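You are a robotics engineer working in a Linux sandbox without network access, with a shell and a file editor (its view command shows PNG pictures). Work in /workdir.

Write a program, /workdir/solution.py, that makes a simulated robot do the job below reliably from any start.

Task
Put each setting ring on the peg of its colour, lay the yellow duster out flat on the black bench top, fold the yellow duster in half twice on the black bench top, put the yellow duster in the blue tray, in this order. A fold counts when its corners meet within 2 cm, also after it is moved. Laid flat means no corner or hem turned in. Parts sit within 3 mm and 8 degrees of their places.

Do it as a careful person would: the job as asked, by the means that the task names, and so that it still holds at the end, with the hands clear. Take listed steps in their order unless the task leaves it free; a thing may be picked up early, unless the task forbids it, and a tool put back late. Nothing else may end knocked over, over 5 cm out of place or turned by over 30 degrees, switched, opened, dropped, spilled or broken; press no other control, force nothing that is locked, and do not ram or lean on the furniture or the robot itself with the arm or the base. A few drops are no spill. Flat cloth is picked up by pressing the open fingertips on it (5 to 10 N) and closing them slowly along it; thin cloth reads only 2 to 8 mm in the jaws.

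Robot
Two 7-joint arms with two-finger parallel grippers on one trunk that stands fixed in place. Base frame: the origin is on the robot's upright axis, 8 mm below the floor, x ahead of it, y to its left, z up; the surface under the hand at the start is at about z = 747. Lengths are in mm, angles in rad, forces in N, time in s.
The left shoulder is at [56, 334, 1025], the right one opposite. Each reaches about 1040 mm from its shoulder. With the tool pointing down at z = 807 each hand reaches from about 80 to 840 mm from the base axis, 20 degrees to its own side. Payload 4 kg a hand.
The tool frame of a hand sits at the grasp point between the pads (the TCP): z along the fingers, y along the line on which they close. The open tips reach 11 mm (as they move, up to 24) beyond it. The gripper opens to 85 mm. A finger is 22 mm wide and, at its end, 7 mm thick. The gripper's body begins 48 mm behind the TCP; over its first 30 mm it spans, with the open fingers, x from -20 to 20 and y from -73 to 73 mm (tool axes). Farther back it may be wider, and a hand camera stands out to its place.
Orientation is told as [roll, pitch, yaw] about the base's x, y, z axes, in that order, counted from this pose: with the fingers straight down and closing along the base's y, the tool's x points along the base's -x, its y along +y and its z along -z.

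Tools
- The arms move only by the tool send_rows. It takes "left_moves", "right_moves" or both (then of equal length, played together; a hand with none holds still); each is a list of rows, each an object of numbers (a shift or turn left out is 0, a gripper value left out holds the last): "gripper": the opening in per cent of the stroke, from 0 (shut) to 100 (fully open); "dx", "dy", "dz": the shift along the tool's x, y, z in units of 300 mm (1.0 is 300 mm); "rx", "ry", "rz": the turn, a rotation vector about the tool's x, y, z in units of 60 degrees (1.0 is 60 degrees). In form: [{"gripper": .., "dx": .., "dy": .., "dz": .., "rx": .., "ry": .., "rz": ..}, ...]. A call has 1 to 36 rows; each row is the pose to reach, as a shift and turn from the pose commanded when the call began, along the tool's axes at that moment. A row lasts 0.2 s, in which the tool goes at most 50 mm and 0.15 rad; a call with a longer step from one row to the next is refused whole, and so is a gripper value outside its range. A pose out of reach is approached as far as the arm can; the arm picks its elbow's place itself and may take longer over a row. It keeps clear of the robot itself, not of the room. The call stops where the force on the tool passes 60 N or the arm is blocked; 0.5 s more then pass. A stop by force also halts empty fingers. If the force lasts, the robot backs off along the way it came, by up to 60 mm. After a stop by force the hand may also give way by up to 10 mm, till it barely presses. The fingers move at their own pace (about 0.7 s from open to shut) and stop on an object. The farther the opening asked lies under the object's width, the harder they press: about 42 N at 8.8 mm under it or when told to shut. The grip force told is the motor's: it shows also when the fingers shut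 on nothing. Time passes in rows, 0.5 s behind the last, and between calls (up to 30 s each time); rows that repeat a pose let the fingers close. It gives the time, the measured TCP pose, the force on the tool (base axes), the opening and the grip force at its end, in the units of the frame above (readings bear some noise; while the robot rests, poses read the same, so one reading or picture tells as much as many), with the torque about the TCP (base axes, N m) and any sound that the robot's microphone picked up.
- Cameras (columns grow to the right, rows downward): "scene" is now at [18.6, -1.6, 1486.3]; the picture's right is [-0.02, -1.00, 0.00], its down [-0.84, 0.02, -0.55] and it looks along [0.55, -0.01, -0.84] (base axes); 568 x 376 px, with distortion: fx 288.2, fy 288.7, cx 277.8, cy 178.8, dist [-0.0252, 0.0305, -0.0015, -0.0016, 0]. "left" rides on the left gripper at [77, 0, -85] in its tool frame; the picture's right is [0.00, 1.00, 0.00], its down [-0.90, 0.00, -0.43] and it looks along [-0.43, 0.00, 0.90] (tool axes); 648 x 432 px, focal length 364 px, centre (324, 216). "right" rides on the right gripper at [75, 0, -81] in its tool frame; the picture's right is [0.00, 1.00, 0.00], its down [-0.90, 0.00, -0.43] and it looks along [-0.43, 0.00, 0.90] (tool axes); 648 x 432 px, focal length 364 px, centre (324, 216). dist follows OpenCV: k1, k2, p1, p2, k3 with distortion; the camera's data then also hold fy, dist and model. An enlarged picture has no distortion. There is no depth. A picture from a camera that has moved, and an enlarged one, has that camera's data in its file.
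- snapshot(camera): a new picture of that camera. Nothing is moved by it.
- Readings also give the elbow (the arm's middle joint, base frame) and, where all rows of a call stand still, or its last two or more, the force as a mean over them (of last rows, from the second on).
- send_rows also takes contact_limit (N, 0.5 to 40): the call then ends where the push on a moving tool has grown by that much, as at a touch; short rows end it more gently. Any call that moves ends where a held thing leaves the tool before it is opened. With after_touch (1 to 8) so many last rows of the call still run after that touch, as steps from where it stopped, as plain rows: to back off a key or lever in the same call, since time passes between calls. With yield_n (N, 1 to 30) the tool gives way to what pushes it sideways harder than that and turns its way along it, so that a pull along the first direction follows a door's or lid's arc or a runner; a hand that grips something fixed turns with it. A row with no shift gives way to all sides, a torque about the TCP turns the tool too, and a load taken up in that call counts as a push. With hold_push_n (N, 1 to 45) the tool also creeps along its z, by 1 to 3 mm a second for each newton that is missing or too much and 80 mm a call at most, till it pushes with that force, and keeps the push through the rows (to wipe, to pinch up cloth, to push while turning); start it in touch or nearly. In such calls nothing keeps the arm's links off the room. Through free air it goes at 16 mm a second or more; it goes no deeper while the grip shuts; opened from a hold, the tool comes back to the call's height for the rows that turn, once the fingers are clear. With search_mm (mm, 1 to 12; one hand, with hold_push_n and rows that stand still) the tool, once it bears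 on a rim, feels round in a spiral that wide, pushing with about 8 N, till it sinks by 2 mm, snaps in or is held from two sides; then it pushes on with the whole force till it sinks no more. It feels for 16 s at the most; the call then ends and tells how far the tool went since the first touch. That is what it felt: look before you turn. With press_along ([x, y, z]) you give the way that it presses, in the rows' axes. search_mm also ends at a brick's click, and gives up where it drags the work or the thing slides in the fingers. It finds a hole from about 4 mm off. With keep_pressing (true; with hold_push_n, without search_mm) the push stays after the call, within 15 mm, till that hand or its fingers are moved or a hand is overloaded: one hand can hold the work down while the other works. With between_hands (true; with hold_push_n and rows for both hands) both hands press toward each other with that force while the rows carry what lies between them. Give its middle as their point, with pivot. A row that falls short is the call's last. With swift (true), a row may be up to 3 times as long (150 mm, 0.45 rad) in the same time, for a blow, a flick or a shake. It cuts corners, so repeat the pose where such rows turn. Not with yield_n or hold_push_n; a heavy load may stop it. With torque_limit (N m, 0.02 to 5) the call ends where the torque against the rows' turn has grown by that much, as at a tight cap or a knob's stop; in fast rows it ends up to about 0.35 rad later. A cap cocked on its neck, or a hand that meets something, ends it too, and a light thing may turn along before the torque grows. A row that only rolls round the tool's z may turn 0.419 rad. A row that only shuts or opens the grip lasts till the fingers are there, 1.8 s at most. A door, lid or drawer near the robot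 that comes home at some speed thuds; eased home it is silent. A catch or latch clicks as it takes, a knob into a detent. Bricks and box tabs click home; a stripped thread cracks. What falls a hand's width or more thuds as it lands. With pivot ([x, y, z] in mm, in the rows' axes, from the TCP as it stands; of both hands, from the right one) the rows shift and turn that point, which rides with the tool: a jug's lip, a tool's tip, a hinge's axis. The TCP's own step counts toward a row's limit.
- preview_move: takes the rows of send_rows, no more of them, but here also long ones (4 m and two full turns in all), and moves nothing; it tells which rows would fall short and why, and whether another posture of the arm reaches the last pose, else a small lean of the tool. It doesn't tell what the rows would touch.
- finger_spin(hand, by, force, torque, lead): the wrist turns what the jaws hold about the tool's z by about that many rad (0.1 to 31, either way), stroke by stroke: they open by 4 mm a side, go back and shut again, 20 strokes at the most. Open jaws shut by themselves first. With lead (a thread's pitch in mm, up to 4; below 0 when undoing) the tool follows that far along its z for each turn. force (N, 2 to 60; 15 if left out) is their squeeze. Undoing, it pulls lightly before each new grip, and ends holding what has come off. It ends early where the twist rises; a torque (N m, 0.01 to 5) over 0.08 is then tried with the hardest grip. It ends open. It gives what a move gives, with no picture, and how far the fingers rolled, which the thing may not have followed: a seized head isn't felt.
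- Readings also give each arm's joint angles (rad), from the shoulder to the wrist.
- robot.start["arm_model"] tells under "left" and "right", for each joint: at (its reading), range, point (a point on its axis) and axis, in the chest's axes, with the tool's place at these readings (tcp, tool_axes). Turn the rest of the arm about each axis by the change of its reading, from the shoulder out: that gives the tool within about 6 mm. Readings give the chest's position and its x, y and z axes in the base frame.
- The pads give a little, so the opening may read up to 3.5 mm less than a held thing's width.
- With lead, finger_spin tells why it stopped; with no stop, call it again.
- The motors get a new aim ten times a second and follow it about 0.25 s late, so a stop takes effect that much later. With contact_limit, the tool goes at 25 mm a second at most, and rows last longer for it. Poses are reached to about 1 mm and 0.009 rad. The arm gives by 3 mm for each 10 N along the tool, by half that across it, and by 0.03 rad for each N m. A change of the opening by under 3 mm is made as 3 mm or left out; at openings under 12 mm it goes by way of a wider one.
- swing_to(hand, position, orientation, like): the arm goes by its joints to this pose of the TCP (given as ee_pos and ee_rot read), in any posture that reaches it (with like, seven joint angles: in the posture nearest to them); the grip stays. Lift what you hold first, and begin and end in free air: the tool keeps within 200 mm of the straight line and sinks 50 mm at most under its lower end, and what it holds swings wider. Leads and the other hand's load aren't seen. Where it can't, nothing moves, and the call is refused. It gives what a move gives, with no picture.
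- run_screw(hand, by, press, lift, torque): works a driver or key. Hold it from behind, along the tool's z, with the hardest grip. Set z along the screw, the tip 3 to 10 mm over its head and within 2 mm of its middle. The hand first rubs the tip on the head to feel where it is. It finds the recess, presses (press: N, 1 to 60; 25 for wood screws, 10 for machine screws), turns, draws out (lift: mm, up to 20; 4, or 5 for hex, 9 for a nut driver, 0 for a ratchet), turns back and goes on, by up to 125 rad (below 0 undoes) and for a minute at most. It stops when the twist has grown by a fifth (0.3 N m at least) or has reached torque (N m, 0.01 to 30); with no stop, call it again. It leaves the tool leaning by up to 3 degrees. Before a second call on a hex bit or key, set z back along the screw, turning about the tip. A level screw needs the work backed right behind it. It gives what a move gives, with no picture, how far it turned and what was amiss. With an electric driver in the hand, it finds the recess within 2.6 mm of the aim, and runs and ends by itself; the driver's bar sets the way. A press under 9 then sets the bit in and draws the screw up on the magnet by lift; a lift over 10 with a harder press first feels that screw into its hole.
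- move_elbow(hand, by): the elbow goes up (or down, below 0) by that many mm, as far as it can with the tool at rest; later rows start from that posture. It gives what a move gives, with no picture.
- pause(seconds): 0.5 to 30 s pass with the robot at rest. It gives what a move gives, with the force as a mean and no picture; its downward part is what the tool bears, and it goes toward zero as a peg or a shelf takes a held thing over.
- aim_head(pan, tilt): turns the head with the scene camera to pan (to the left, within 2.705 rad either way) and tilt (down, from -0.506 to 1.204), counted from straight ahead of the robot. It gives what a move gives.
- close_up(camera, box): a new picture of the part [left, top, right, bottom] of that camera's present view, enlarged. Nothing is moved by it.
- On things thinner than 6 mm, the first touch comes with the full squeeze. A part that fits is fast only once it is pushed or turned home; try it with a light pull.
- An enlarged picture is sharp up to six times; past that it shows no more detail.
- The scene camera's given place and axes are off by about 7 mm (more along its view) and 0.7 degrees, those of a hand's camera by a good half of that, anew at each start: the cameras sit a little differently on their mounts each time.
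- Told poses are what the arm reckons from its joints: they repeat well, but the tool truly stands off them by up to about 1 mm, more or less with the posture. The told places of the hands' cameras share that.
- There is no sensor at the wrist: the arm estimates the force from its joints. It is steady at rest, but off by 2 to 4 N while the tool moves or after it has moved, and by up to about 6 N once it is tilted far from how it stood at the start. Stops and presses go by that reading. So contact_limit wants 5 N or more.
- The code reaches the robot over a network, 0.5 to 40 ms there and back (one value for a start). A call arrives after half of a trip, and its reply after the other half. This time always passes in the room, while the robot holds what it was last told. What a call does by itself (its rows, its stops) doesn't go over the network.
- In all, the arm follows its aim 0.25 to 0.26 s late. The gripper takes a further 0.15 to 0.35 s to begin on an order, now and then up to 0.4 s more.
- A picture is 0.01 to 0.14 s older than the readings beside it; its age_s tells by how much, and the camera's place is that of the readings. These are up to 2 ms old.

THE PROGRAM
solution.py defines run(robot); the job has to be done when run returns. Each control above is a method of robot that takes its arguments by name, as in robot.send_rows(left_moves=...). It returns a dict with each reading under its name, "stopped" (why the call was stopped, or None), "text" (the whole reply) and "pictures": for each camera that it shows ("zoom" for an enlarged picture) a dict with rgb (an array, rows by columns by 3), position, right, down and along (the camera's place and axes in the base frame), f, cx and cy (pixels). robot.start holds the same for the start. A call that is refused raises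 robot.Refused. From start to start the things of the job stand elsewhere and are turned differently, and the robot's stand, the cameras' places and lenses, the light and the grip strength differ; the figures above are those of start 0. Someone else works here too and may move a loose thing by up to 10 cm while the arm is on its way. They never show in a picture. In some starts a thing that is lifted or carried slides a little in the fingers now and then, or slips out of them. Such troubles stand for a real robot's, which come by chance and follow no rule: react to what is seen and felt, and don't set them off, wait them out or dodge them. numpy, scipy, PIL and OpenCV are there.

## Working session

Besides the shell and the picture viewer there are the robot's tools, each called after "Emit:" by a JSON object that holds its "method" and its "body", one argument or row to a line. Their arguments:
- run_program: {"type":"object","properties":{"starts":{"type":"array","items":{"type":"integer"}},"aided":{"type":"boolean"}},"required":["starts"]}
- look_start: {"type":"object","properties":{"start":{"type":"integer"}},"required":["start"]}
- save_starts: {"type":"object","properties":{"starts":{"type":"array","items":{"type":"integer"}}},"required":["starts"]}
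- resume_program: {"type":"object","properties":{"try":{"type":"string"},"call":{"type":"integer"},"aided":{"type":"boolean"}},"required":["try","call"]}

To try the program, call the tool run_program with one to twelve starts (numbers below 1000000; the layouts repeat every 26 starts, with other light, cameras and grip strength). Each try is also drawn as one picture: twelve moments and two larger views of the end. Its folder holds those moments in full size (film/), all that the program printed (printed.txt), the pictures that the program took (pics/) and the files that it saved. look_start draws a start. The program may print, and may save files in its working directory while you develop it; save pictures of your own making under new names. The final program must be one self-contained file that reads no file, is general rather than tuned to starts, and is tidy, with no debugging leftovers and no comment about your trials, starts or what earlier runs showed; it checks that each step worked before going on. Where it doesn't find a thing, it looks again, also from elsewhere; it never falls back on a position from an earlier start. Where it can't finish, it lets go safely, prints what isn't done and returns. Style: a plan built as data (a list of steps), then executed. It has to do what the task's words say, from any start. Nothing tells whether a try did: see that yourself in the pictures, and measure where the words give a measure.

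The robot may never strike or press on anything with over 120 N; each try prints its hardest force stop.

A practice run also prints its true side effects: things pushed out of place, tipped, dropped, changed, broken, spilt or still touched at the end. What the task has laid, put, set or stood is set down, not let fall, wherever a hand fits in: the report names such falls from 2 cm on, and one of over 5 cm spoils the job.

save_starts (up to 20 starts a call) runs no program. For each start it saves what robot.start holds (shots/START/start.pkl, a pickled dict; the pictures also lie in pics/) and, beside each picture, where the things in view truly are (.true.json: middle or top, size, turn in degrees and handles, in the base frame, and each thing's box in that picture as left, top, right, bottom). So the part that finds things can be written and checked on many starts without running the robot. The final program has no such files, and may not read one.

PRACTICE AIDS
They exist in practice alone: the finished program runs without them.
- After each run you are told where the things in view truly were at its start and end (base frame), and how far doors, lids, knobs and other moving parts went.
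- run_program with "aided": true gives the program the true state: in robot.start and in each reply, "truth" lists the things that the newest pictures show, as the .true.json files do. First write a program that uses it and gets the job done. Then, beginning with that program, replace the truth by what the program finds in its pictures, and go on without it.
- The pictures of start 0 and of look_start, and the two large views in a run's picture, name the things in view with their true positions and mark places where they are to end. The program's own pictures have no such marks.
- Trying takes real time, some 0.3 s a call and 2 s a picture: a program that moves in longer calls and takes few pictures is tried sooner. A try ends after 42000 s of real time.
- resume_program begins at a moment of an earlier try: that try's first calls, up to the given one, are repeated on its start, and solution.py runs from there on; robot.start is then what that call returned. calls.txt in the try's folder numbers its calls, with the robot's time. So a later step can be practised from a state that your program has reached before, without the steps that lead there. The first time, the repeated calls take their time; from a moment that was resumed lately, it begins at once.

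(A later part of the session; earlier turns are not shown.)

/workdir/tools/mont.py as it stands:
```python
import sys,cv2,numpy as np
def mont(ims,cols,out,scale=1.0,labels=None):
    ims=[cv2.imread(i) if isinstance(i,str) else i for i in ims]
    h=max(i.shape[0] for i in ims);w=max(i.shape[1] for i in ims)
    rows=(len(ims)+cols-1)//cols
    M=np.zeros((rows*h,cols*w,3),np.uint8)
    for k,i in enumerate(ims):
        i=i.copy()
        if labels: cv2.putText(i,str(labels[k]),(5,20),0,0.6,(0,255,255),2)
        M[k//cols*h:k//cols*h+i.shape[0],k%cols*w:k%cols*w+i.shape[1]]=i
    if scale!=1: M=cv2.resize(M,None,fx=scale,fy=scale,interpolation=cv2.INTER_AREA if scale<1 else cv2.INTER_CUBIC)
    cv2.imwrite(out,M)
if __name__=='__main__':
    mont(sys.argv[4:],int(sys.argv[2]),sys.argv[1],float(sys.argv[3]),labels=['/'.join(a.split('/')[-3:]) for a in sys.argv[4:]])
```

View /workdir/tmp/a.png

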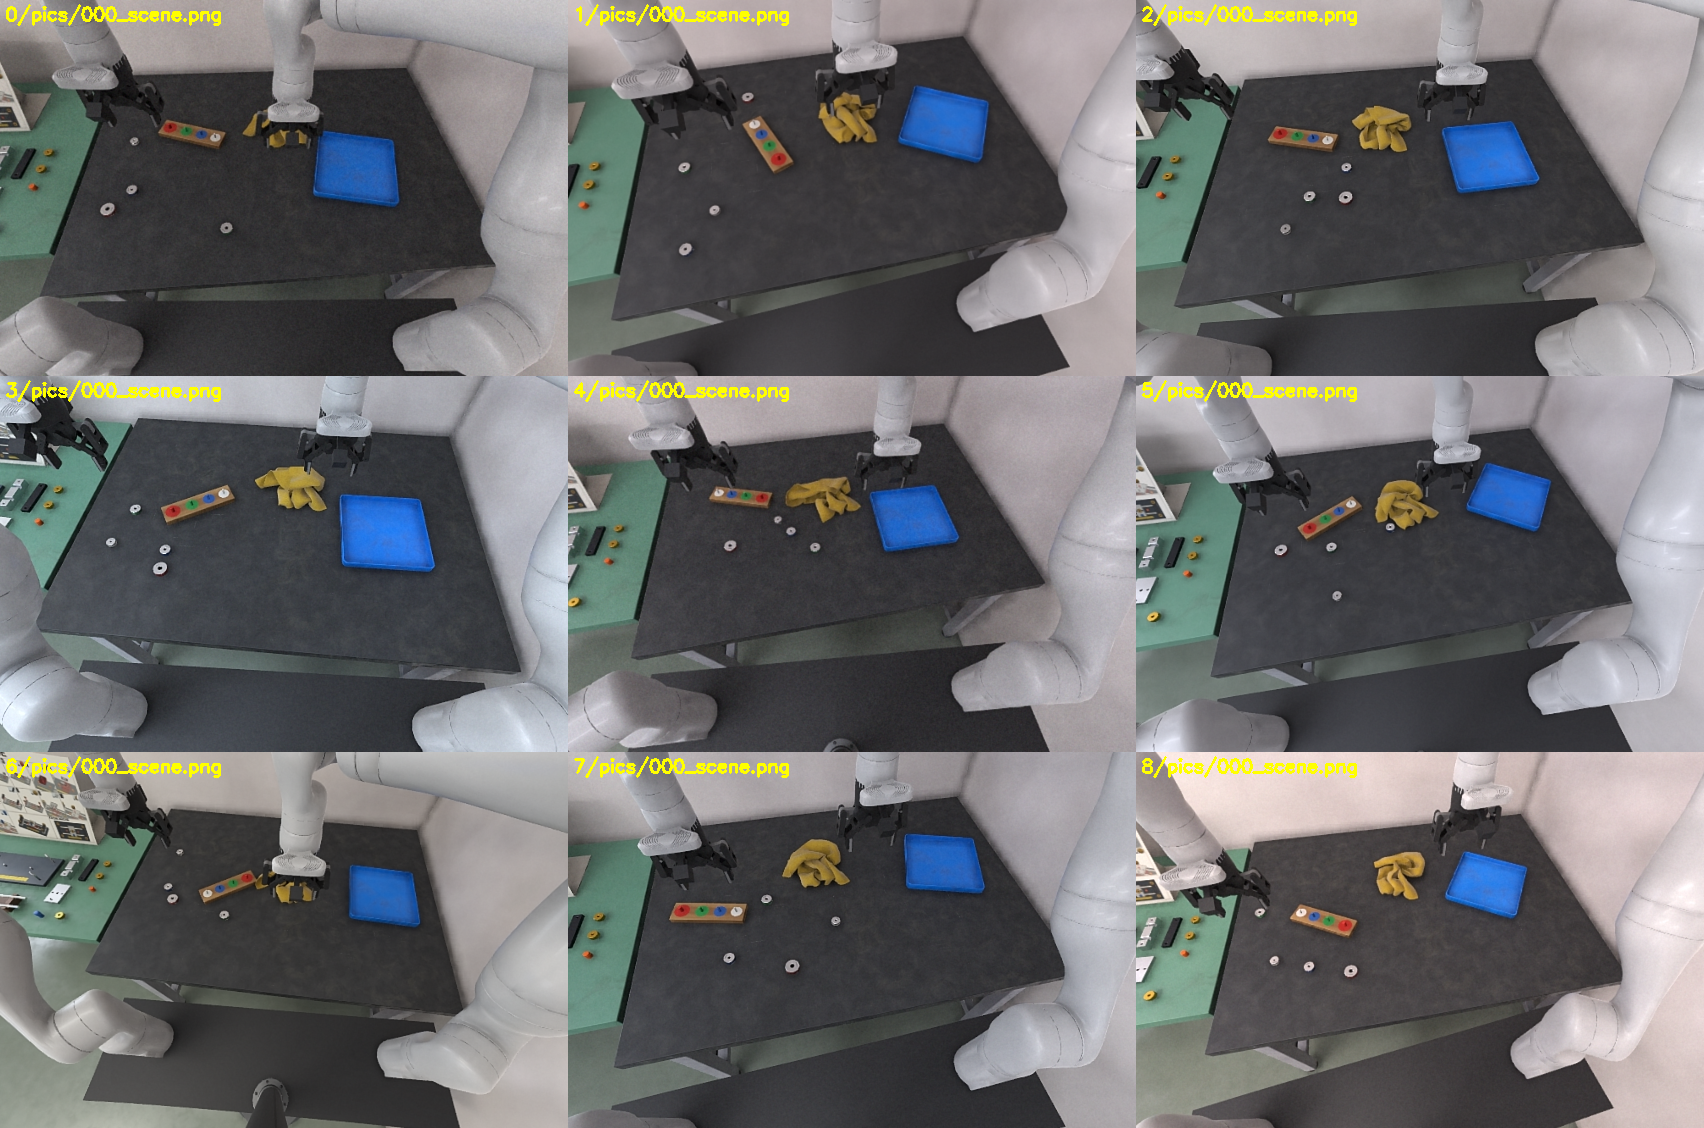

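View /workdir/tmp/b.png

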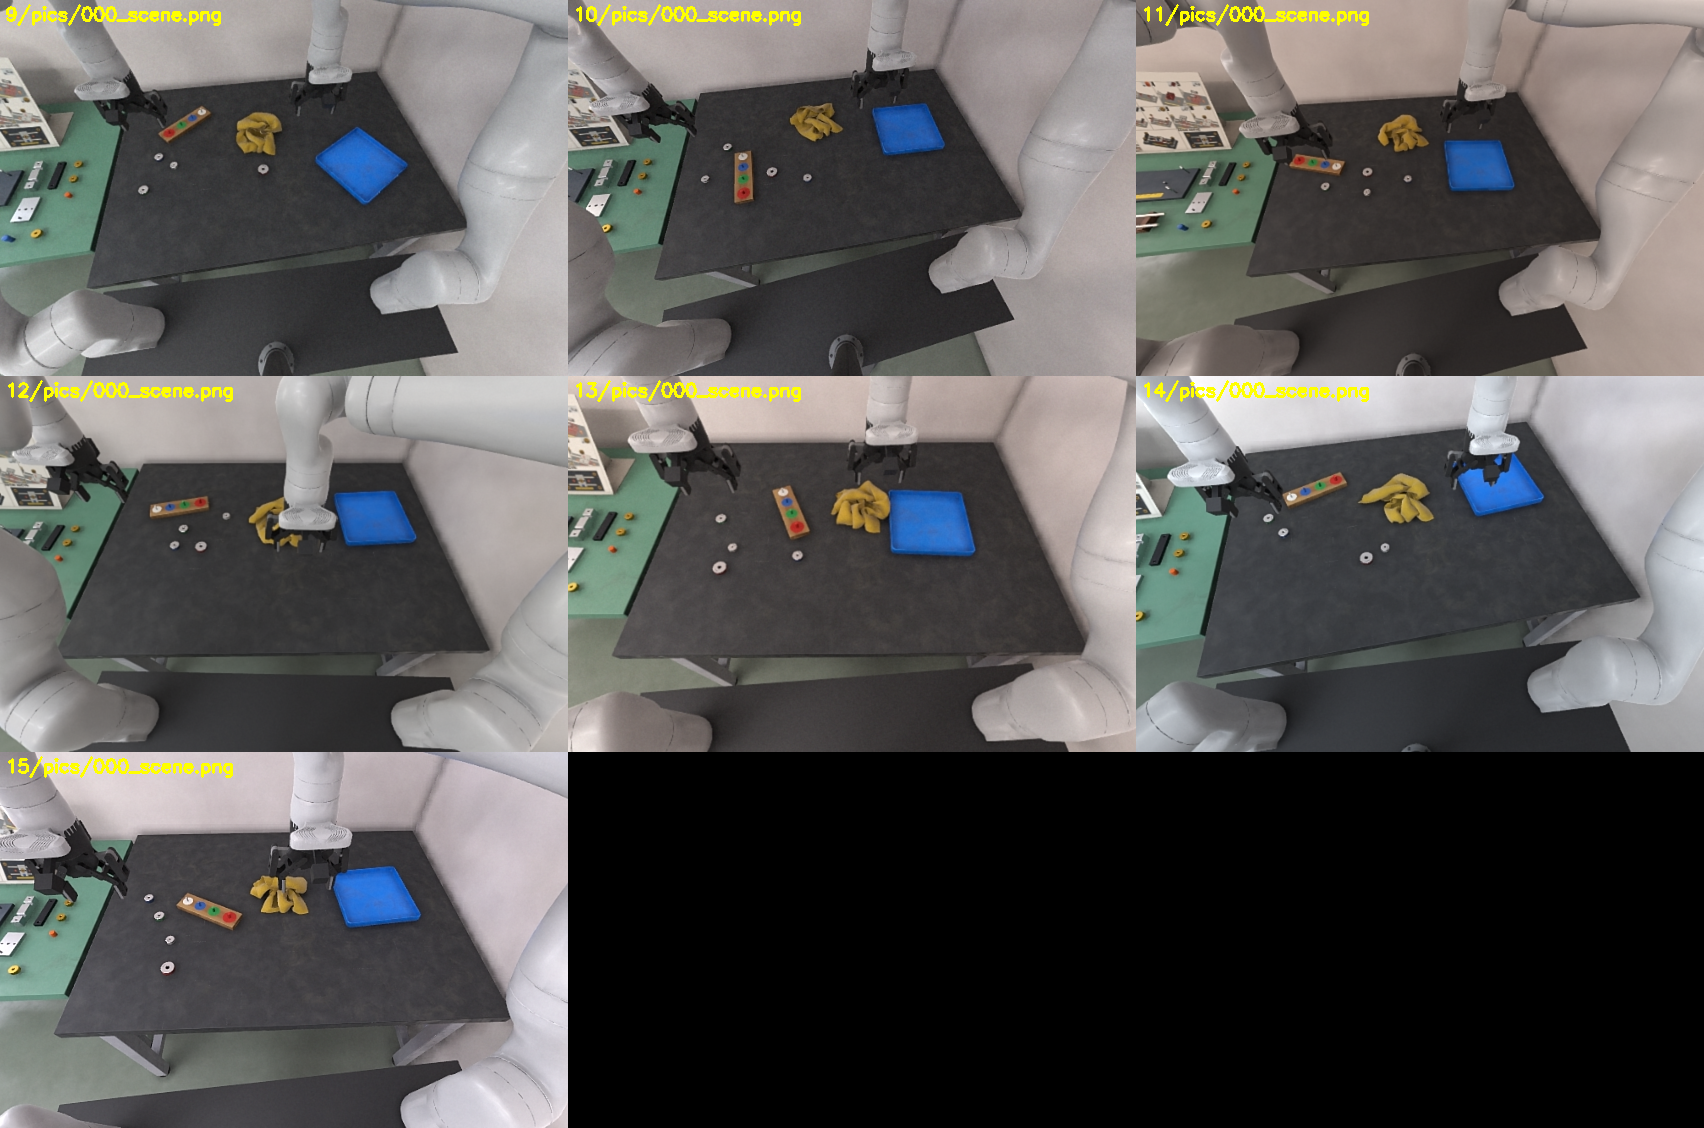

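```bash
cd /workdir; mkdir -p src; cat > src/base0.py <<'E'
import time, pickle
import numpy as np, cv2
from scipy.spatial.transform import Rotation as Rot
R0=np.diag([-1.,1.,-1.])
def ori(yaw=0,pitch=0,roll=0): return Rot.from_euler('xyz',[roll,pitch,yaw]).as_matrix()@R0
class B:
    def __init__(s,robot):
        s.r=robot; s.last=robot.start; s.n=0
    def call(s,name,**k):
        t=time.time(); o=getattr(s.r,name)(**k)
        if 'left_ee_pos' in o: s.last=o
        print('>>',name,round(time.time()-t,2),'t',o.get('t'),o['stopped'],list(o.get('pictures',{})))
        return o
    def pose(s,h):
        return np.array(s.last[h+'_ee_pos']),Rot.from_euler('xyz',s.last[h+'_ee_rot']).as_matrix()@R0
    def rows(s,h,p,R,n,g=None):
        p0,Ra=s.pose(h); R=Ra if R is None else R
        d=Ra.T@(np.array(p)-p0)/300; w=Rot.from_matrix(Ra.T@R).as_rotvec()/(np.pi/3)
        out=[]
        for i in range(1,n+1):
            r=dict(zip(['dx','dy','dz','rx','ry','rz'],map(float,np.r_[d,w]*i/n)))
            if g is not None: r['gripper']=g
            out.append(r)
        return out
    def move(s,h,p,R=None,g=None,step=40,**k):
        p0,Ra=s.pose(h); R=Ra if R is None else R
        n=int(max(1,np.ceil(np.linalg.norm(np.array(p)-p0)/step),np.ceil(Rot.from_matrix(Ra.T@R).magnitude()/0.13)))
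        return s.call('send_rows',**{h+'_moves':s.rows(h,p,R,n,g)},**k)
    def save(s,name,o):
        pickle.dump(o,open(name+'.pkl','wb'))
    def truth(s,o):
        t=o['truth']; t=t['things'] if isinstance(t,dict) and 'things' in t else t
        return {x['name']:x for x in t}
E
cat src/base0.py > solution.py; cat >> solution.py <<'E'
def run(robot):
    b=B(robot)
    print(robot.start['truth'])
    T=b.truth(robot.start)
    z=T['black bench top']['top'][2]
    c=np.array(T['wooden peg stand']['centre'])
    o=b.move('left',[c[0],c[1],z+120],ori(np.radians(-15)))
    print(o['text']); print({k:v for k,v in o.items() if k not in('pictures','text')})
    b.save('stand',b.call('snapshot',camera='left'))
    o=b.call('close_up',camera='left',box=[124,116,324,266]);b.save('stand_z',o)
    print(o['text'],{k:(v.shape if k=='rgb' else v) for k,v in o['pictures']['zoom'].items()})
    o=b.call('close_up',camera='left',box=[324,116,524,266]);b.save('stand_z2',o)
    for n in ['white','red']:
        c=np.array(T[n+'-banded setting ring']['centre'])
        b.move('left',[c[0],c[1],z+120],ori(0))
        b.move('left',[c[0],c[1],z+60],ori(0))
        b.save(n,b.call('snapshot',camera='left'))
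        b.save(n+'_z',b.call('close_up',camera='left',box=[224,170,424,320]))
    c=np.array(T['yellow duster']['centre'])
    b.move('right',[c[0],c[1],z+170],ori(0))
    b.save('duster',b.call('snapshot',camera='right'))
    b.move('left',[400,450,z+250],ori(0))
    b.move('right',[400,-400,z+250],ori(0))
    b.save('scene',b.call('snapshot',camera='scene'))
    o=b.call('close_up',camera='scene',box=[230,95,325,160]);b.save('scene_z',o)
    print(o['text'],{k:(v.shape if k=='rgb' else v) for k,v in o['pictures']['zoom'].items()})
    b.move('right',[400,-100,z+50],ori(0),g=0)
    o=b.move('right',[400,-100,z],ori(0),step=4,contact_limit=6)
    print(o['text'])
    o=b.call('pause',seconds=0.5); print(o['text'])
    b.move('right',[400,-100,z+50],ori(0))
E
```

```text
(no output)
```

Emit:
{"method": "run_program", "body": {
  "starts": [0],
  "aided": true
}}

```text
start 0: the program ran to its end; ended at 23 s after 22 calls; force stops 0; side effects: none; picture: runs/002_start0/film.png
truly, at the start (base frame, mm): wooden peg stand middle [696.0, 267.0, 766.0], turned 75.0 degrees; white-banded setting ring middle [662.0, 454.0, 754.0], turned 118.0 degrees; blue-banded setting ring middle [471.0, 411.0, 754.0], turned -167.0 degrees; green-banded setting ring middle [348.0, 120.0, 754.0], turned -132.0 degrees; red-banded setting ring middle [406.0, 462.0, 754.0], turned -8.0 degrees; yellow duster middle [745.0, -39.0, 770.0], its own corners [[665.0, 9.0, 748.0], [665.0, -128.0, 748.0], [812.0, -10.0, 774.0], [707.0, 97.0, 748.0]], 23% lying open; black bench top top [636.0, -14.0, 747.0], turned -86.0 degrees; tray top [559.0, -272.0, 751.0], turned -99.0 degrees; blue tray middle [559.0, -272.0, 760.0], turned -99.0 degrees
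truly, at the end (base frame, mm): wooden peg stand middle [696.0, 267.0, 766.0], turned 75.0 degrees; white-banded setting ring middle [646.0, 361.0, 754.0], turned 119.0 degrees; blue-banded setting ring middle [471.0, 411.0, 754.0], turned -167.0 degrees; green-banded setting ring middle [348.0, 120.0, 754.0], turned -132.0 degrees; red-banded setting ring middle [406.0, 462.0, 754.0], turned -8.0 degrees; yellow duster middle [745.0, -39.0, 770.0], its own corners [[665.0, 9.0, 748.0], [665.0, -128.0, 748.0], [812.0, -10.0, 774.0], [707.0, 97.0, 748.0]], 23% lying open; black bench top top [636.0, -14.0, 747.0], turned -86.0 degrees; tray top [559.0, -272.0, 751.0], turned -99.0 degrees; blue tray middle [559.0, -272.0, 760.0], turned -99.0 degrees; orange rubber stop middle [480.0, 702.0, 756.0], turned -86.0 degrees; brass thumb nut middle [545.0, 706.0, 755.0], turned -86.0 degrees; brass thumb nut middle [347.0, 744.0, 755.0], turned -86.0 degrees; brass thumb nut middle [610.0, 710.0, 755.0], turned -86.0 degrees; black clamp bar middle [571.0, 773.0, 752.0], turned -87.0 degrees; slide table middle [438.0, 815.0, 758.0], turned -89.0 degrees
 ['right']
>> send_rows 0.89 t 12.0 None []
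>> send_rows 2.02 t 16.0 None []
>> snapshot 0.46 t None None ['scene']
>> close_up 0.28 t None None ['zoom']
5.79 times; it has an f, cx and cy of its own {'position': array([  18.5,   -1.7, 1486.3]), 'right': array([-2.100e-02, -9.998e-01, -1.000e-04]), 'down': array([-0.837 ,  0.0176, -0.5469]), 'along': array([ 0.5468, -0.0114, -0.8372]), 'f': 1668.4, 'cx': 285.3, 'cy': 484.9, 'age_s': 0.088, 'rgb': (377, 568, 3)}
>> send_rows 1.61 t 18.6 None []
>> send_rows 1.42 t 20.8 stopped in row 8 (right hand): the force on the tool changed by as much as was asked; the commanded pose now lies on the row's line, as far along as the tool got []
t: 20.8
left_ee_pos: [400.1, 451.5, 997.3]
left_ee_rot: [-0.007, -0.002, 0.007]
left_contact_force: [1.1, -0.9, 1.0]
left_torque: [0.1, 0.24, -0.19]
left_width: 85.2
left_finger_force: 0.1
left_joint angles: [-1.299, 0.709, -1.606, 1.794, 0.712, 1.421, 2.691]
left_elbow: [121.0, 592.8, 1348.0]
right_ee_pos: [399.7, -100.4, 771.7]
right_ee_rot: [-0.005, 0.002, -0.003]
right_contact_force: [-0.3, 0.1, 4.1]
right_torque: [-0.02, 0.17, 0.12]
right_width: 0.0
right_finger_force: 33.5
right_joint angles: [0.183, 0.768, -0.609, 1.957, 0.721, 0.651, 1.88]
right_elbow: [346.0, -283.9, 1329.9]
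right joints allow a turn about the tool's z of: [6.283, -1.571]
chest position: [-0.2, -0.1, 1024.7]
chest axes: [[1.0, 0.0, 0.0], [0.0, 1.0, 0.0], [0.0, 0.0, 1.0]]
head pan, tilt: [-0.021, 0.991]
stopped in row 8 (right hand): the force on the tool changed by as much as was asked; the commanded pose now lies on the row's line, as far along as the tool got
>> pause 0.69 t 21.9 None []
t: 21.9
left_ee_pos: [400.1, 451.6, 997.3]
left_ee_rot: [-0.007, -0.002, 0.007]
left_contact_force: [1.3, -0.6, 0.8]
left_mean force: [1.2, -0.74, 1.11]
left_torque: [0.06, 0.27, -0.19]
left_width: 85.2
left_finger_force: 0.1
left_joint angles: [-1.299, 0.709, -1.606, 1.794, 0.712, 1.421, 2.691]
left_elbow: [121.0, 592.8, 1348.0]
right_ee_pos: [400.0, -100.4, 771.7]
right_ee_rot: [-0.003, 0.002, -0.003]
right_contact_force: [0.0, 0.3, 3.5]
right_mean force: [-0.01, 0.24, 3.69]
right_torque: [-0.01, 0.17, 0.12]
right_width: 0.0
right_finger_force: 33.9
right_joint angles: [0.182, 0.768, -0.607, 1.957, 0.721, 0.649, 1.88]
right_elbow: [346.0, -283.9, 1329.9]
chest position: [-0.2, -0.1, 1024.7]
chest axes: [[1.0, 0.0, 0.0], [0.0, 1.0, 0.0], [0.0, 0.0, 1.0]]
head pan, tilt: [-0.021, 0.991]
>> send_rows 0.68 t 22.6 None []
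```

```bash
cd /workdir; ls -R runs/002_start0; head -c 7000 runs/002_start0/printed.txt; cat runs/002_start0/calls.txt | cut -c1-200
```

```text
runs/002_start0:
calls.txt
duster.pkl
film
film.png
pics
printed.txt
red.pkl
red_z.pkl
scene.pkl
scene_z.pkl
solution.py
stand.pkl
stand_z.pkl
stand_z2.pkl
white.pkl
white_z.pkl

runs/002_start0/film:
00_0s.png
01_5s.png
02_5s.png
03_10s.png
04_10s.png
05_16s.png
06_16s.png
07_16s.png
08_16s.png
09_22s.png
10_22s.png
11_23s.png

runs/002_start0/pics:
000_left.json
000_left.png
000_right.json
000_right.png
000_scene.json
000_scene.png
002_left.json
002_left.png
003_zoom.json
003_zoom.png
004_zoom.json
004_zoom.png
007_left.json
007_left.png
008_zoom.json
008_zoom.png
012_left.json
012_left.png
013_zoom.json
013_zoom.png
016_right.json
016_right.png
020_scene.json
020_scene.png
021_zoom.json
021_zoom.png
[{'name': 'wooden peg stand', 'centre': [696.0, 267.0, 766.0], 'size': [220.0, 64.0, 38.0], 'yaw': 75.0, 'tilt': 0, 'foot_top_z': [747.0, 785.0]}, {'name': 'white-banded setting ring', 'centre': [662.0, 454.0, 754.0], 'size': [26.0, 26.0, 14.0], 'yaw': 118.0, 'tilt': 0, 'foot_top_z': [747.0, 761.0]}, {'name': 'blue-banded setting ring', 'centre': [471.0, 411.0, 754.0], 'size': [30.0, 30.0, 14.0], 'yaw': -167.0, 'tilt': 0, 'foot_top_z': [747.0, 761.0]}, {'name': 'green-banded setting ring', 'centre': [348.0, 120.0, 754.0], 'size': [32.0, 32.0, 14.0], 'yaw': -132.0, 'tilt': 0, 'foot_top_z': [747.0, 761.0]}, {'name': 'red-banded setting ring', 'centre': [406.0, 462.0, 754.0], 'size': [38.0, 38.0, 14.0], 'yaw': -8.0, 'tilt': 0, 'foot_top_z': [747.0, 761.0]}, {'name': 'yellow duster', 'centre': [745.0, -39.0, 770.0], 'corners': [[795.0, 55.0, 758.0], [707.0, 97.0, 748.0], [665.0, -128.0, 748.0], [781.0, -142.0, 754.0]], 'top_z': 831.0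, 'own_corners': [[665.0, 9.0, 748.0], [665.0, -128.0, 748.0], [812.0, -10.0, 774.0], [707.0, 97.0, 748.0]], 'lies_open': 0.23}, {'name': 'black bench top', 'top': [636.0, -14.0, 747.0], 'size': [1190.0, 840.0], 'yaw': -86.0}, {'name': 'tray', 'top': [559.0, -272.0, 751.0], 'size': [244.0, 244.0], 'yaw': -99.0}, {'name': 'blue tray', 'centre': [559.0, -272.0, 760.0], 'size': [250.0, 250.0, 25.0], 'yaw': -99.0, 'tilt': 0, 'foot_top_z': [747.0, 772.0]}]
>> send_rows 1.2 t 2.2 None []
t: 2.2
left_ee_pos: [696.3, 266.9, 866.6]
left_ee_rot: [0.0, 0.002, -0.264]
left_contact_force: [1.2, -3.0, 1.6]
left_torque: [0.53, 0.13, -0.01]
left_width: 85.2
left_finger_force: 0.1
left_joint angles: [-0.257, 1.187, -1.175, 0.913, 1.03, 1.518, 2.843]
left_elbow: [432.9, 438.0, 1188.1]
right_ee_pos: [458.2, -41.7, 990.4]
right_ee_rot: [0.002, -0.002, 0.0]
right_contact_force: [0.7, 3.3, 0.5]
right_torque: [-0.46, 0.08, 0.01]
right_width: 85.2
right_finger_force: 0.0
right_joint angles: [0.41, 0.503, -0.344, 1.407, 0.171, 1.26, 2.374]
right_elbow: [247.0, -255.1, 1393.9]
left joints allow a turn about the tool's z of: [0.175, -6.283]
chest position: [-0.1, -0.1, 1024.7]
chest axes: [[1.0, -0.0001, 0.0], [0.0001, 1.0, 0.0], [0.0, 0.0, 1.0]]
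head pan, tilt: [-0.021, 0.991]
{'stopped': None, 't': 2.2, 'left_ee_pos': [696.3, 266.9, 866.6], 'left_ee_rot': [0.0, 0.002, -0.264], 'left_contact_force': [1.2, -3.0, 1.6], 'left_torque': [0.53, 0.13, -0.01], 'left_width': 85.2, 'left_finger_force': 0.1, 'left_joint angles': [-0.257, 1.187, -1.175, 0.913, 1.03, 1.518, 2.843], 'left_elbow': [432.9, 438.0, 1188.1], 'right_ee_pos': [458.2, -41.7, 990.4], 'right_ee_rot': [0.002, -0.002, 0.0], 'right_contact_force': [0.7, 3.3, 0.5], 'right_torque': [-0.46, 0.08, 0.01], 'right_width': 85.2, 'right_finger_force': 0.0, 'right_joint angles': [0.41, 0.503, -0.344, 1.407, 0.171, 1.26, 2.374], 'right_elbow': [247.0, -255.1, 1393.9], "left joints allow a turn about the tool's z of": [0.175, -6.283], 'chest position': [-0.1, -0.1, 1024.7], 'chest axes': [[1.0, -0.0001, 0.0], [0.0001, 1.0, 0.0], [0.0, 0.0, 1.0]], 'head pan, tilt': [-0.021, 0.991], 'truth': [{'name': 'wooden peg stand', 'centre': [696.0, 267.0, 766.0], 'size': [220.0, 64.0, 38.0], 'yaw': 75.0, 'tilt': 0, 'foot_top_z': [747.0, 785.0]}, {'name': 'white-banded setting ring', 'centre': [662.0, 454.0, 754.0], 'size': [26.0, 26.0, 14.0], 'yaw': 118.0, 'tilt': 0, 'foot_top_z': [747.0, 761.0]}, {'name': 'blue-banded setting ring', 'centre': [471.0, 411.0, 754.0], 'size': [30.0, 30.0, 14.0], 'yaw': -167.0, 'tilt': 0, 'foot_top_z': [747.0, 761.0]}, {'name': 'green-banded setting ring', 'centre': [348.0, 120.0, 754.0], 'size': [32.0, 32.0, 14.0], 'yaw': -132.0, 'tilt': 0, 'foot_top_z': [747.0, 761.0]}, {'name': 'red-banded setting ring', 'centre': [406.0, 462.0, 754.0], 'size': [38.0, 38.0, 14.0], 'yaw': -8.0, 'tilt': 0, 'foot_top_z': [747.0, 761.0]}, {'name': 'yellow duster', 'centre': [745.0, -39.0, 770.0], 'corners': [[795.0, 55.0, 758.0], [707.0, 97.0, 748.0], [665.0, -128.0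, 748.0], [781.0, -142.0, 754.0]], 'top_z': 831.0, 'own_corners': [[665.0, 9.0, 748.0], [665.0, -128.0, 748.0], [812.0, -10.0, 774.0], [707.0, 97.0, 748.0]], 'lies_open': 0.23}, {'name': 'black bench top', 'top': [636.0, -14.0, 747.0], 'size': [1190.0, 840.0], 'yaw': -86.0}, {'name': 'tray', 'top': [559.0, -272.0, 751.0], 'size': [244.0, 244.0], 'yaw': -99.0}, {'name': 'blue tray', 'centre': [559.0, -272.0, 760.0], 'size': [250.0, 250.0, 25.0], 'yaw': -99.0, 'tilt': 0, 'foot_top_z': [747.0, 772.0]}]}
>> snapshot 0.37 t None None ['left']
>> close_up 0.27 t None None ['zoom']
2.88 times; it has an f, cx and cy of its own {'position': array([621.6, 287.7, 951.4]), 'right': array([2.609e-01, 9.654e-01, 9.000e-04]), 'down': array([ 0.8718, -0.236 ,  0.4291]), 'along': array([ 0.4145, -0.1113, -0.9032]), 'f': 1048.9, 'cx': 612.0, 'cy': 288.0, 'age_s': 0.099, 'rgb': (432, 648, 3)}
>> close_up 0.26 t None None ['zoom']
>> send_rows 0.83 t 3.9 None []
>> send_rows 0.69 t 4.9 None []
>> snapshot 0.35 t None None ['left']
>> close_up 0.28 t None None ['zoom']
>> send_rows 1.24 t 7.1 None []
>> send_rows 0.5 t 8.0 None []
>> snapshot 0.35 t None None ['left']
>> close_up 0.29 t None None ['zoom']
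>> send_rows 1.31 t 10.4 None []
>> snapshot 0.45 t None None ['right']
>> send_rows 0.89 t 12.0 None []
>> send_rows 2.02 t 16.0 None []
>> snapshot 0.46 t None None ['scene']
>> close_up 0.28 t None None ['zoom']
5.79 times; it has an f, cx and cy of its own {'position': array([  18.5,   -1.7, 1486.3]), 'right': array([-2.100e-02, -9.998e-01, -1.000e-04]), 'down': array([-0.837 ,  0.0176, -0.5469]), 'along': array([ 0.5468, -0.0114, -0.8372]), 'f': 1668.4, 'cx': 285.3, 'cy': 484.9, 'age_s': 0.088, 'rgb': (377, 568, 3)}
>> send_rows 1.61 t 18.6 None []
>> send_rows 1.42 t 20.8 stopped in row 8 (right hand): the force on the tool changed by as much as was asked; the commanded pose now lies on the row's line, as far along as the tool got []
t: 20.8
left_ee_pos: [400.1, 451.5, 997.3]
left_ee_rot: [-0.007, -0.002, 0.007]
left_contact_force: [1.1, -0.9, 1.0]
left_torque: [0.1, 0.24, -0.19]
left_width: 85.2
left_finger_force: 0.1
left_joint angles: [-1.299, 0.709, -1.606, 1.794, 0.712, 1.421, 2.691]
left_elbow: [121.0, 592.8, 1348.0]
right_ee_pos: [399.7, -100.4, 771.7]
right_ee_rot: [-0.005, 0.002, -0.003]
right_contact_force: [-0.3, 0.1, 4.1]
right_torque: [-0.02, 0.17, 0.12]
right_width: 0.0
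right_finger_force: 33.5
right_joint angles: [0.183, 0.768, -0.609, 1.957, 0.721, 0.651, 1.88]
right_elbow: [346.0, -283.9, 1329.9]
right joints allow a turn about the tool's z of: [6.283, -1.571]
chest position: [-0.2, -0.1, 1024.7]
chest axes: [[1.0, 0.0, 0.0], [0.0, 1.0, 0.0], [0.0, 0.0, 1.0]]
head pan, tilt: [-0.021, 0.991]
stopped in row 8 (right hand): the force on the tool changed by as much as was asked; the commanded pose now lies on the row's line, as far along as the tool got
>> pause 0.69 t 21.9 None []
t: 21.9
left_ee_pos: [400.1, 451.6, 997.3]
left_ee_rot: [-0.007, -0.002, 0.007]
l1 2.2 s send_rows
2 2.3 s snapshot
3 2.3 s close_up
4 2.4 s close_up
5 3.9 s send_rows
6 4.9 s send_rows
7 5.0 s snapshot
8 5.0 s close_up
9 7.1 s send_rows
10 8.0 s send_rows
11 8.1 s snapshot
12 8.1 s close_up
13 10.4 s send_rows
14 10.4 s snapshot
15 12.0 s send_rows
16 16.0 s send_rows
17 16.1 s snapshot
18 16.1 s close_up
19 18.6 s send_rows
20 20.8 s send_rows
21 21.9 s pause
22 22.6 s send_rows
```

View /workdir/runs/002_start0/film.png

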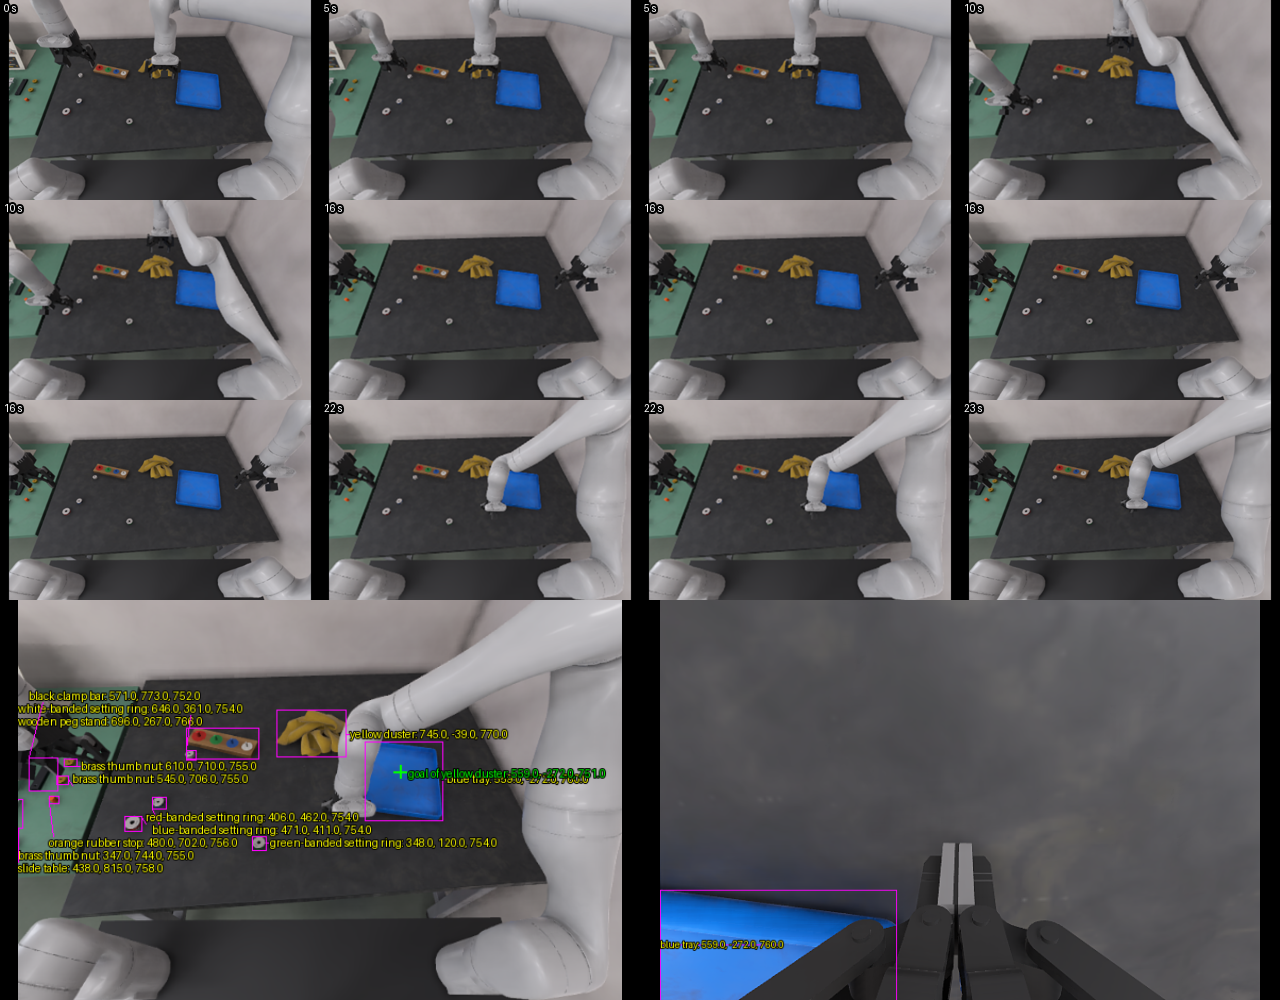

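```bash
cd /workdir; P=runs/002_start0/pics; python3 tools/mont.py tmp/a.png 3 1 $P/002_left.png $P/003_zoom.png $P/004_zoom.png $P/007_left.png $P/012_left.png $P/013_zoom.png $P/016_right.png $P/020_scene.png $P/021_zoom.png
```

```text
(no output)
```

View /workdir/tmp/a.png

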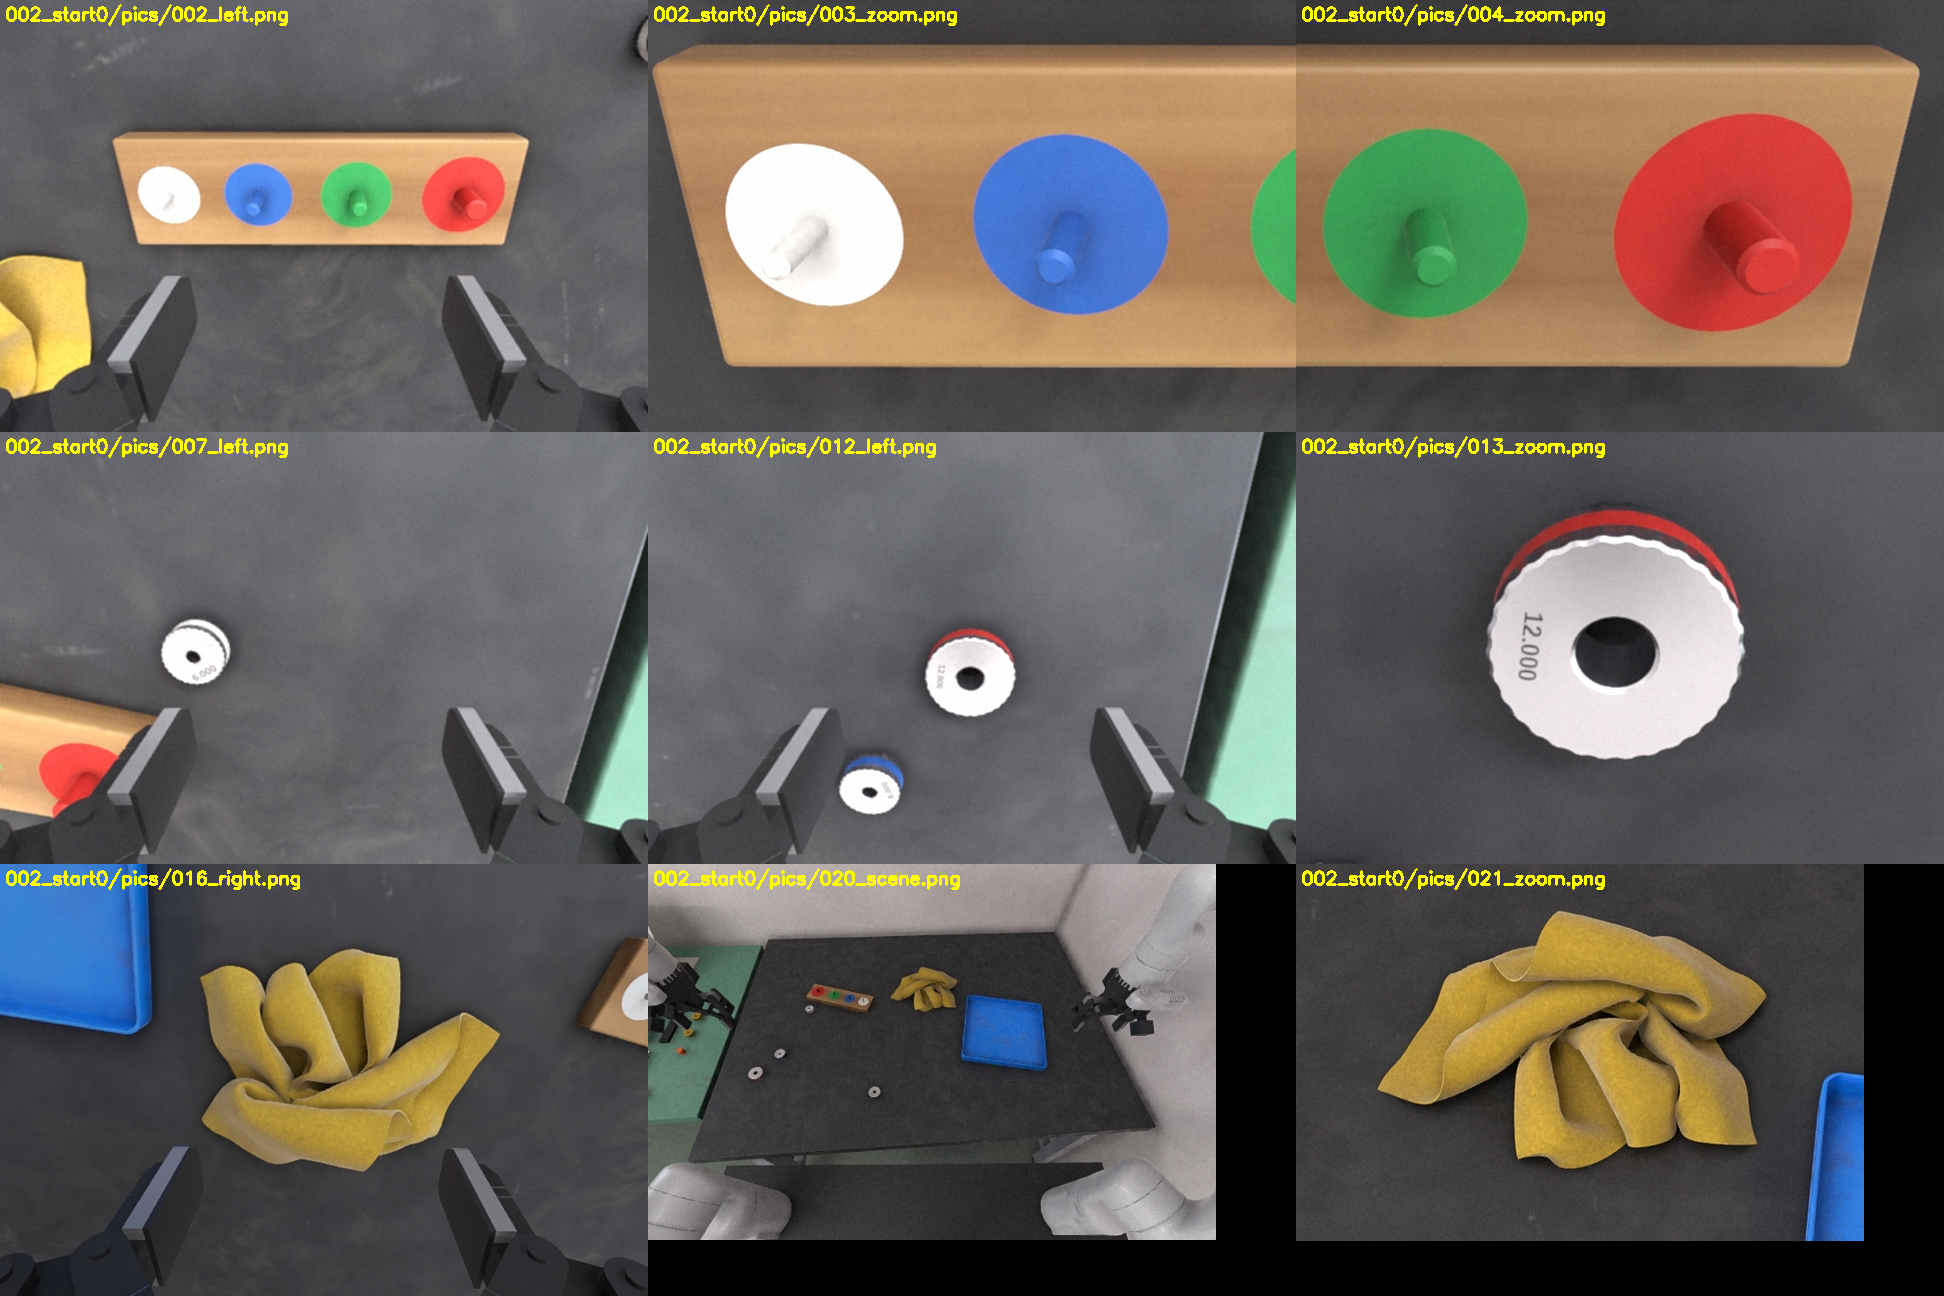

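```bash
cd /workdir; cat > src/base0.py <<'E'
import time, pickle
import numpy as np, cv2
from scipy.spatial.transform import Rotation as Rot
R0=np.diag([-1.,1.,-1.])
A=np.array; rad=np.radians
def ori(yaw=0,pitch=0,roll=0): return Rot.from_euler('xyz',[roll,pitch,yaw]).as_matrix()@R0
def unit(v): v=A(v,float); return v/np.linalg.norm(v)
def proj(pic,P):
    d=A(P,float)-pic['position']; z=d@pic['along']
    return np.stack([pic['cx']+pic['f']*(d@pic['right'])/z,pic['cy']+pic['f']*(d@pic['down'])/z],-1)
class B:
    def __init__(s,robot):
        s.r=robot; s.last=robot.start; s.n=0; s.cam={}
        if 'left_ee_pos' not in s.last: s.last=robot.pause(seconds=0.5)
    def call(s,name,**k):
        t=time.time(); o=getattr(s.r,name)(**k); s.n+=1
        if 'left_ee_pos' in o:
            s.last=o
            print('>>',s.n,name,round(time.time()-t,1),'t',o.get('t'),o['stopped'] or '',*[f"| {h[0]} {o[h+'_ee_pos']} F{o[h+'_contact_force']} w{o[h+'_width']} g{o[h+'_finger_force']}" for h in('left','right') if h+'_moves' in k or name!='send_rows'])
            ex=o['text'].split('head pan, tilt')[1].split('\n')[1:]
            if ex and not o['stopped']: print('    ',ex)
        return o
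    def pose(s,h):
        return np.array(s.last[h+'_ee_pos']),Rot.from_euler('xyz',s.last[h+'_ee_rot']).as_matrix()@R0
    def row(s,h,p,R,g=None):
        p0,Ra=s.pose(h)
        d=Ra.T@(np.array(p)-p0)/300; w=Rot.from_matrix(Ra.T@R).as_rotvec()/(np.pi/3)
        r=dict(zip(['dx','dy','dz','rx','ry','rz'],map(float,np.r_[d,w])))
        if g is not None: r['gripper']=float(np.clip(g/0.85,0,100))
        return r
    def path(s,ways,step=40,turn=0.13,**k):
        """ways: {hand:[(p,R,g),...]}"""
        cur={h:s.pose(h) for h in ways}; seq={h:[] for h in ways}
        for i in range(len(next(iter(ways.values())))):
            n=1;tg={}
            for h in ways:
                p,R,g=(list(ways[h][i])+[None,None])[:3]
                p=cur[h][0] if p is None else A(p,float); R=cur[h][1] if R is None else R
                w=Rot.from_matrix(cur[h][1].T@R).as_rotvec(); tg[h]=(p,R,g,w)
                n=int(max(n,np.ceil(np.linalg.norm(p-cur[h][0])/step),np.ceil(np.linalg.norm(w)/turn)))
            for h,(p,R,g,w) in tg.items():
                for j in range(1,n+1): seq[h].append((cur[h][0]+(p-cur[h][0])*j/n,cur[h][1]@Rot.from_rotvec(w*j/n).as_matrix(),g))
                cur[h]=(p,R)
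        N=len(seq[h])
        for a in range(0,N,36):
            o=s.call('send_rows',**{h+'_moves':[s.row(h,*x) for x in seq[h][a:a+36]] for h in ways},**k)
            if o['stopped']: break
        return o
    def move(s,h,p,R=None,g=None,**k): return s.path({h:[(p,R,g)]},**k)
    def both(s,pl,pr,Rl=None,Rr=None,g=None,**k): return s.path({'left':[(pl,Rl,g)],'right':[(pr,Rr,g)]},**k)
    def by(s,hs,d,g=None,**k):
        hs=[hs] if isinstance(hs,str) else hs
        return s.path({h:[(s.pose(h)[0]+d,None,g)] for h in hs},**k)
    def grip(s,hs,ws,**k):
        hs=[hs] if isinstance(hs,str) else hs
        return s.call('send_rows',**{h+'_moves':[{'gripper':float(w/0.85)} for w in ws] for h in hs},**k)
    def truth(s,o=None):
        return {x['name']:x for x in (o or s.last)['truth']}
    def keep(s,name,o):
        p=list(o['pictures'].values())[0]
        cv2.imwrite(f'v{s.n:03d}_{name}.png',p['rgb'][:,:,::-1]); return p
    def snap(s,cam,name=''):
        o=s.call('snapshot',camera=cam); s.cam[cam]=s.keep(name,o); s.show(o); return o
    def zoom(s,P,r,name='',cam='scene'):
        if cam not in s.cam or cam!='scene': s.cam[cam]=s.call('snapshot',camera=cam)['pictures'][cam]
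        c=s.cam[cam]; u,v=proj(c,P); h=r*c['f']/((A(P)-c['position'])@c['along']); w=h*1.5
        H,W=c['rgb'].shape[:2]; h=min(h,H/2); w=min(w,W/2); u=np.clip(u,w,W-w); v=np.clip(v,h,H-h)
        o=s.call('close_up',camera=cam,box=[int(u-w),int(v-h),int(u+w),int(v+h)]); s.keep(name,o); s.show(o); return o
    def show(s,o):
        d=s.truth(o).get('yellow duster') if 'truth' in o else None
        if d: s.d=d; print('   duster',d['own_corners'],'open',d['lies_open'],'top',d['top_z'],{k:v for k,v in d.items() if k not in('name','centre','corners','own_corners','lies_open','top_z')})
LR=('left','right')
E
cat src/base0.py > solution.py; cat >> solution.py <<'E'
def pinch(b,h,xy,yaw,z,w=40):
    b.move(h,[*xy,z+130],ori(yaw),g=w)
    b.move(h,[*xy,z+45],ori(yaw))
    b.snap(h,'above')
    b.move(h,[*xy,z+10],ori(yaw),step=4,contact_limit=6)
    b.snap(h,'touch')
    b.grip(h,list(np.linspace(w,0,9))+[0,0,0],hold_push_n=7)
    b.snap(h,'shut')
    b.by(h,[0,0,30],step=15)
    b.snap(h,'lift')
def run(robot):
    b=B(robot)
    T=b.truth()
    z=T['black bench top']['top'][2]
    C=A(T['yellow duster']['own_corners'])
    b.move('left',[450,300,z+250],ori(rad(90)))
    pinch(b,'right',C[1,:2]+[11,11],rad(-45),z)
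    b.by('right',[-60,-40,30],step=20)
    b.move('right',None,ori(rad(0)))
    b.by('right',[-20,-30,0],step=20)
    b.zoom([700,-20,z],170,'s')
    C=A(b.d['own_corners'])
    b.move('left',[*C[0,:2]+[0,30],z+150],ori(rad(45)))
    b.snap('left','l')
E
cat > tools/last.sh <<'E'
#!/bin/bash
# montage of the v*.png of the newest (or given) run
cd /workdir; D=${3:-$(ls -d runs/* | sort -V | tail -1)}; echo $D
python3 tools/mont.py tmp/a.png ${1:-3} ${2:-0.8} $D/v*.png
E
chmod +x tools/last.sh; sed -i "s#'/'.join(a.split('/')\[-3:\])#'/'.join(a.split('/')[-2:])#" tools/mont.py
```

```text
(no output)
```

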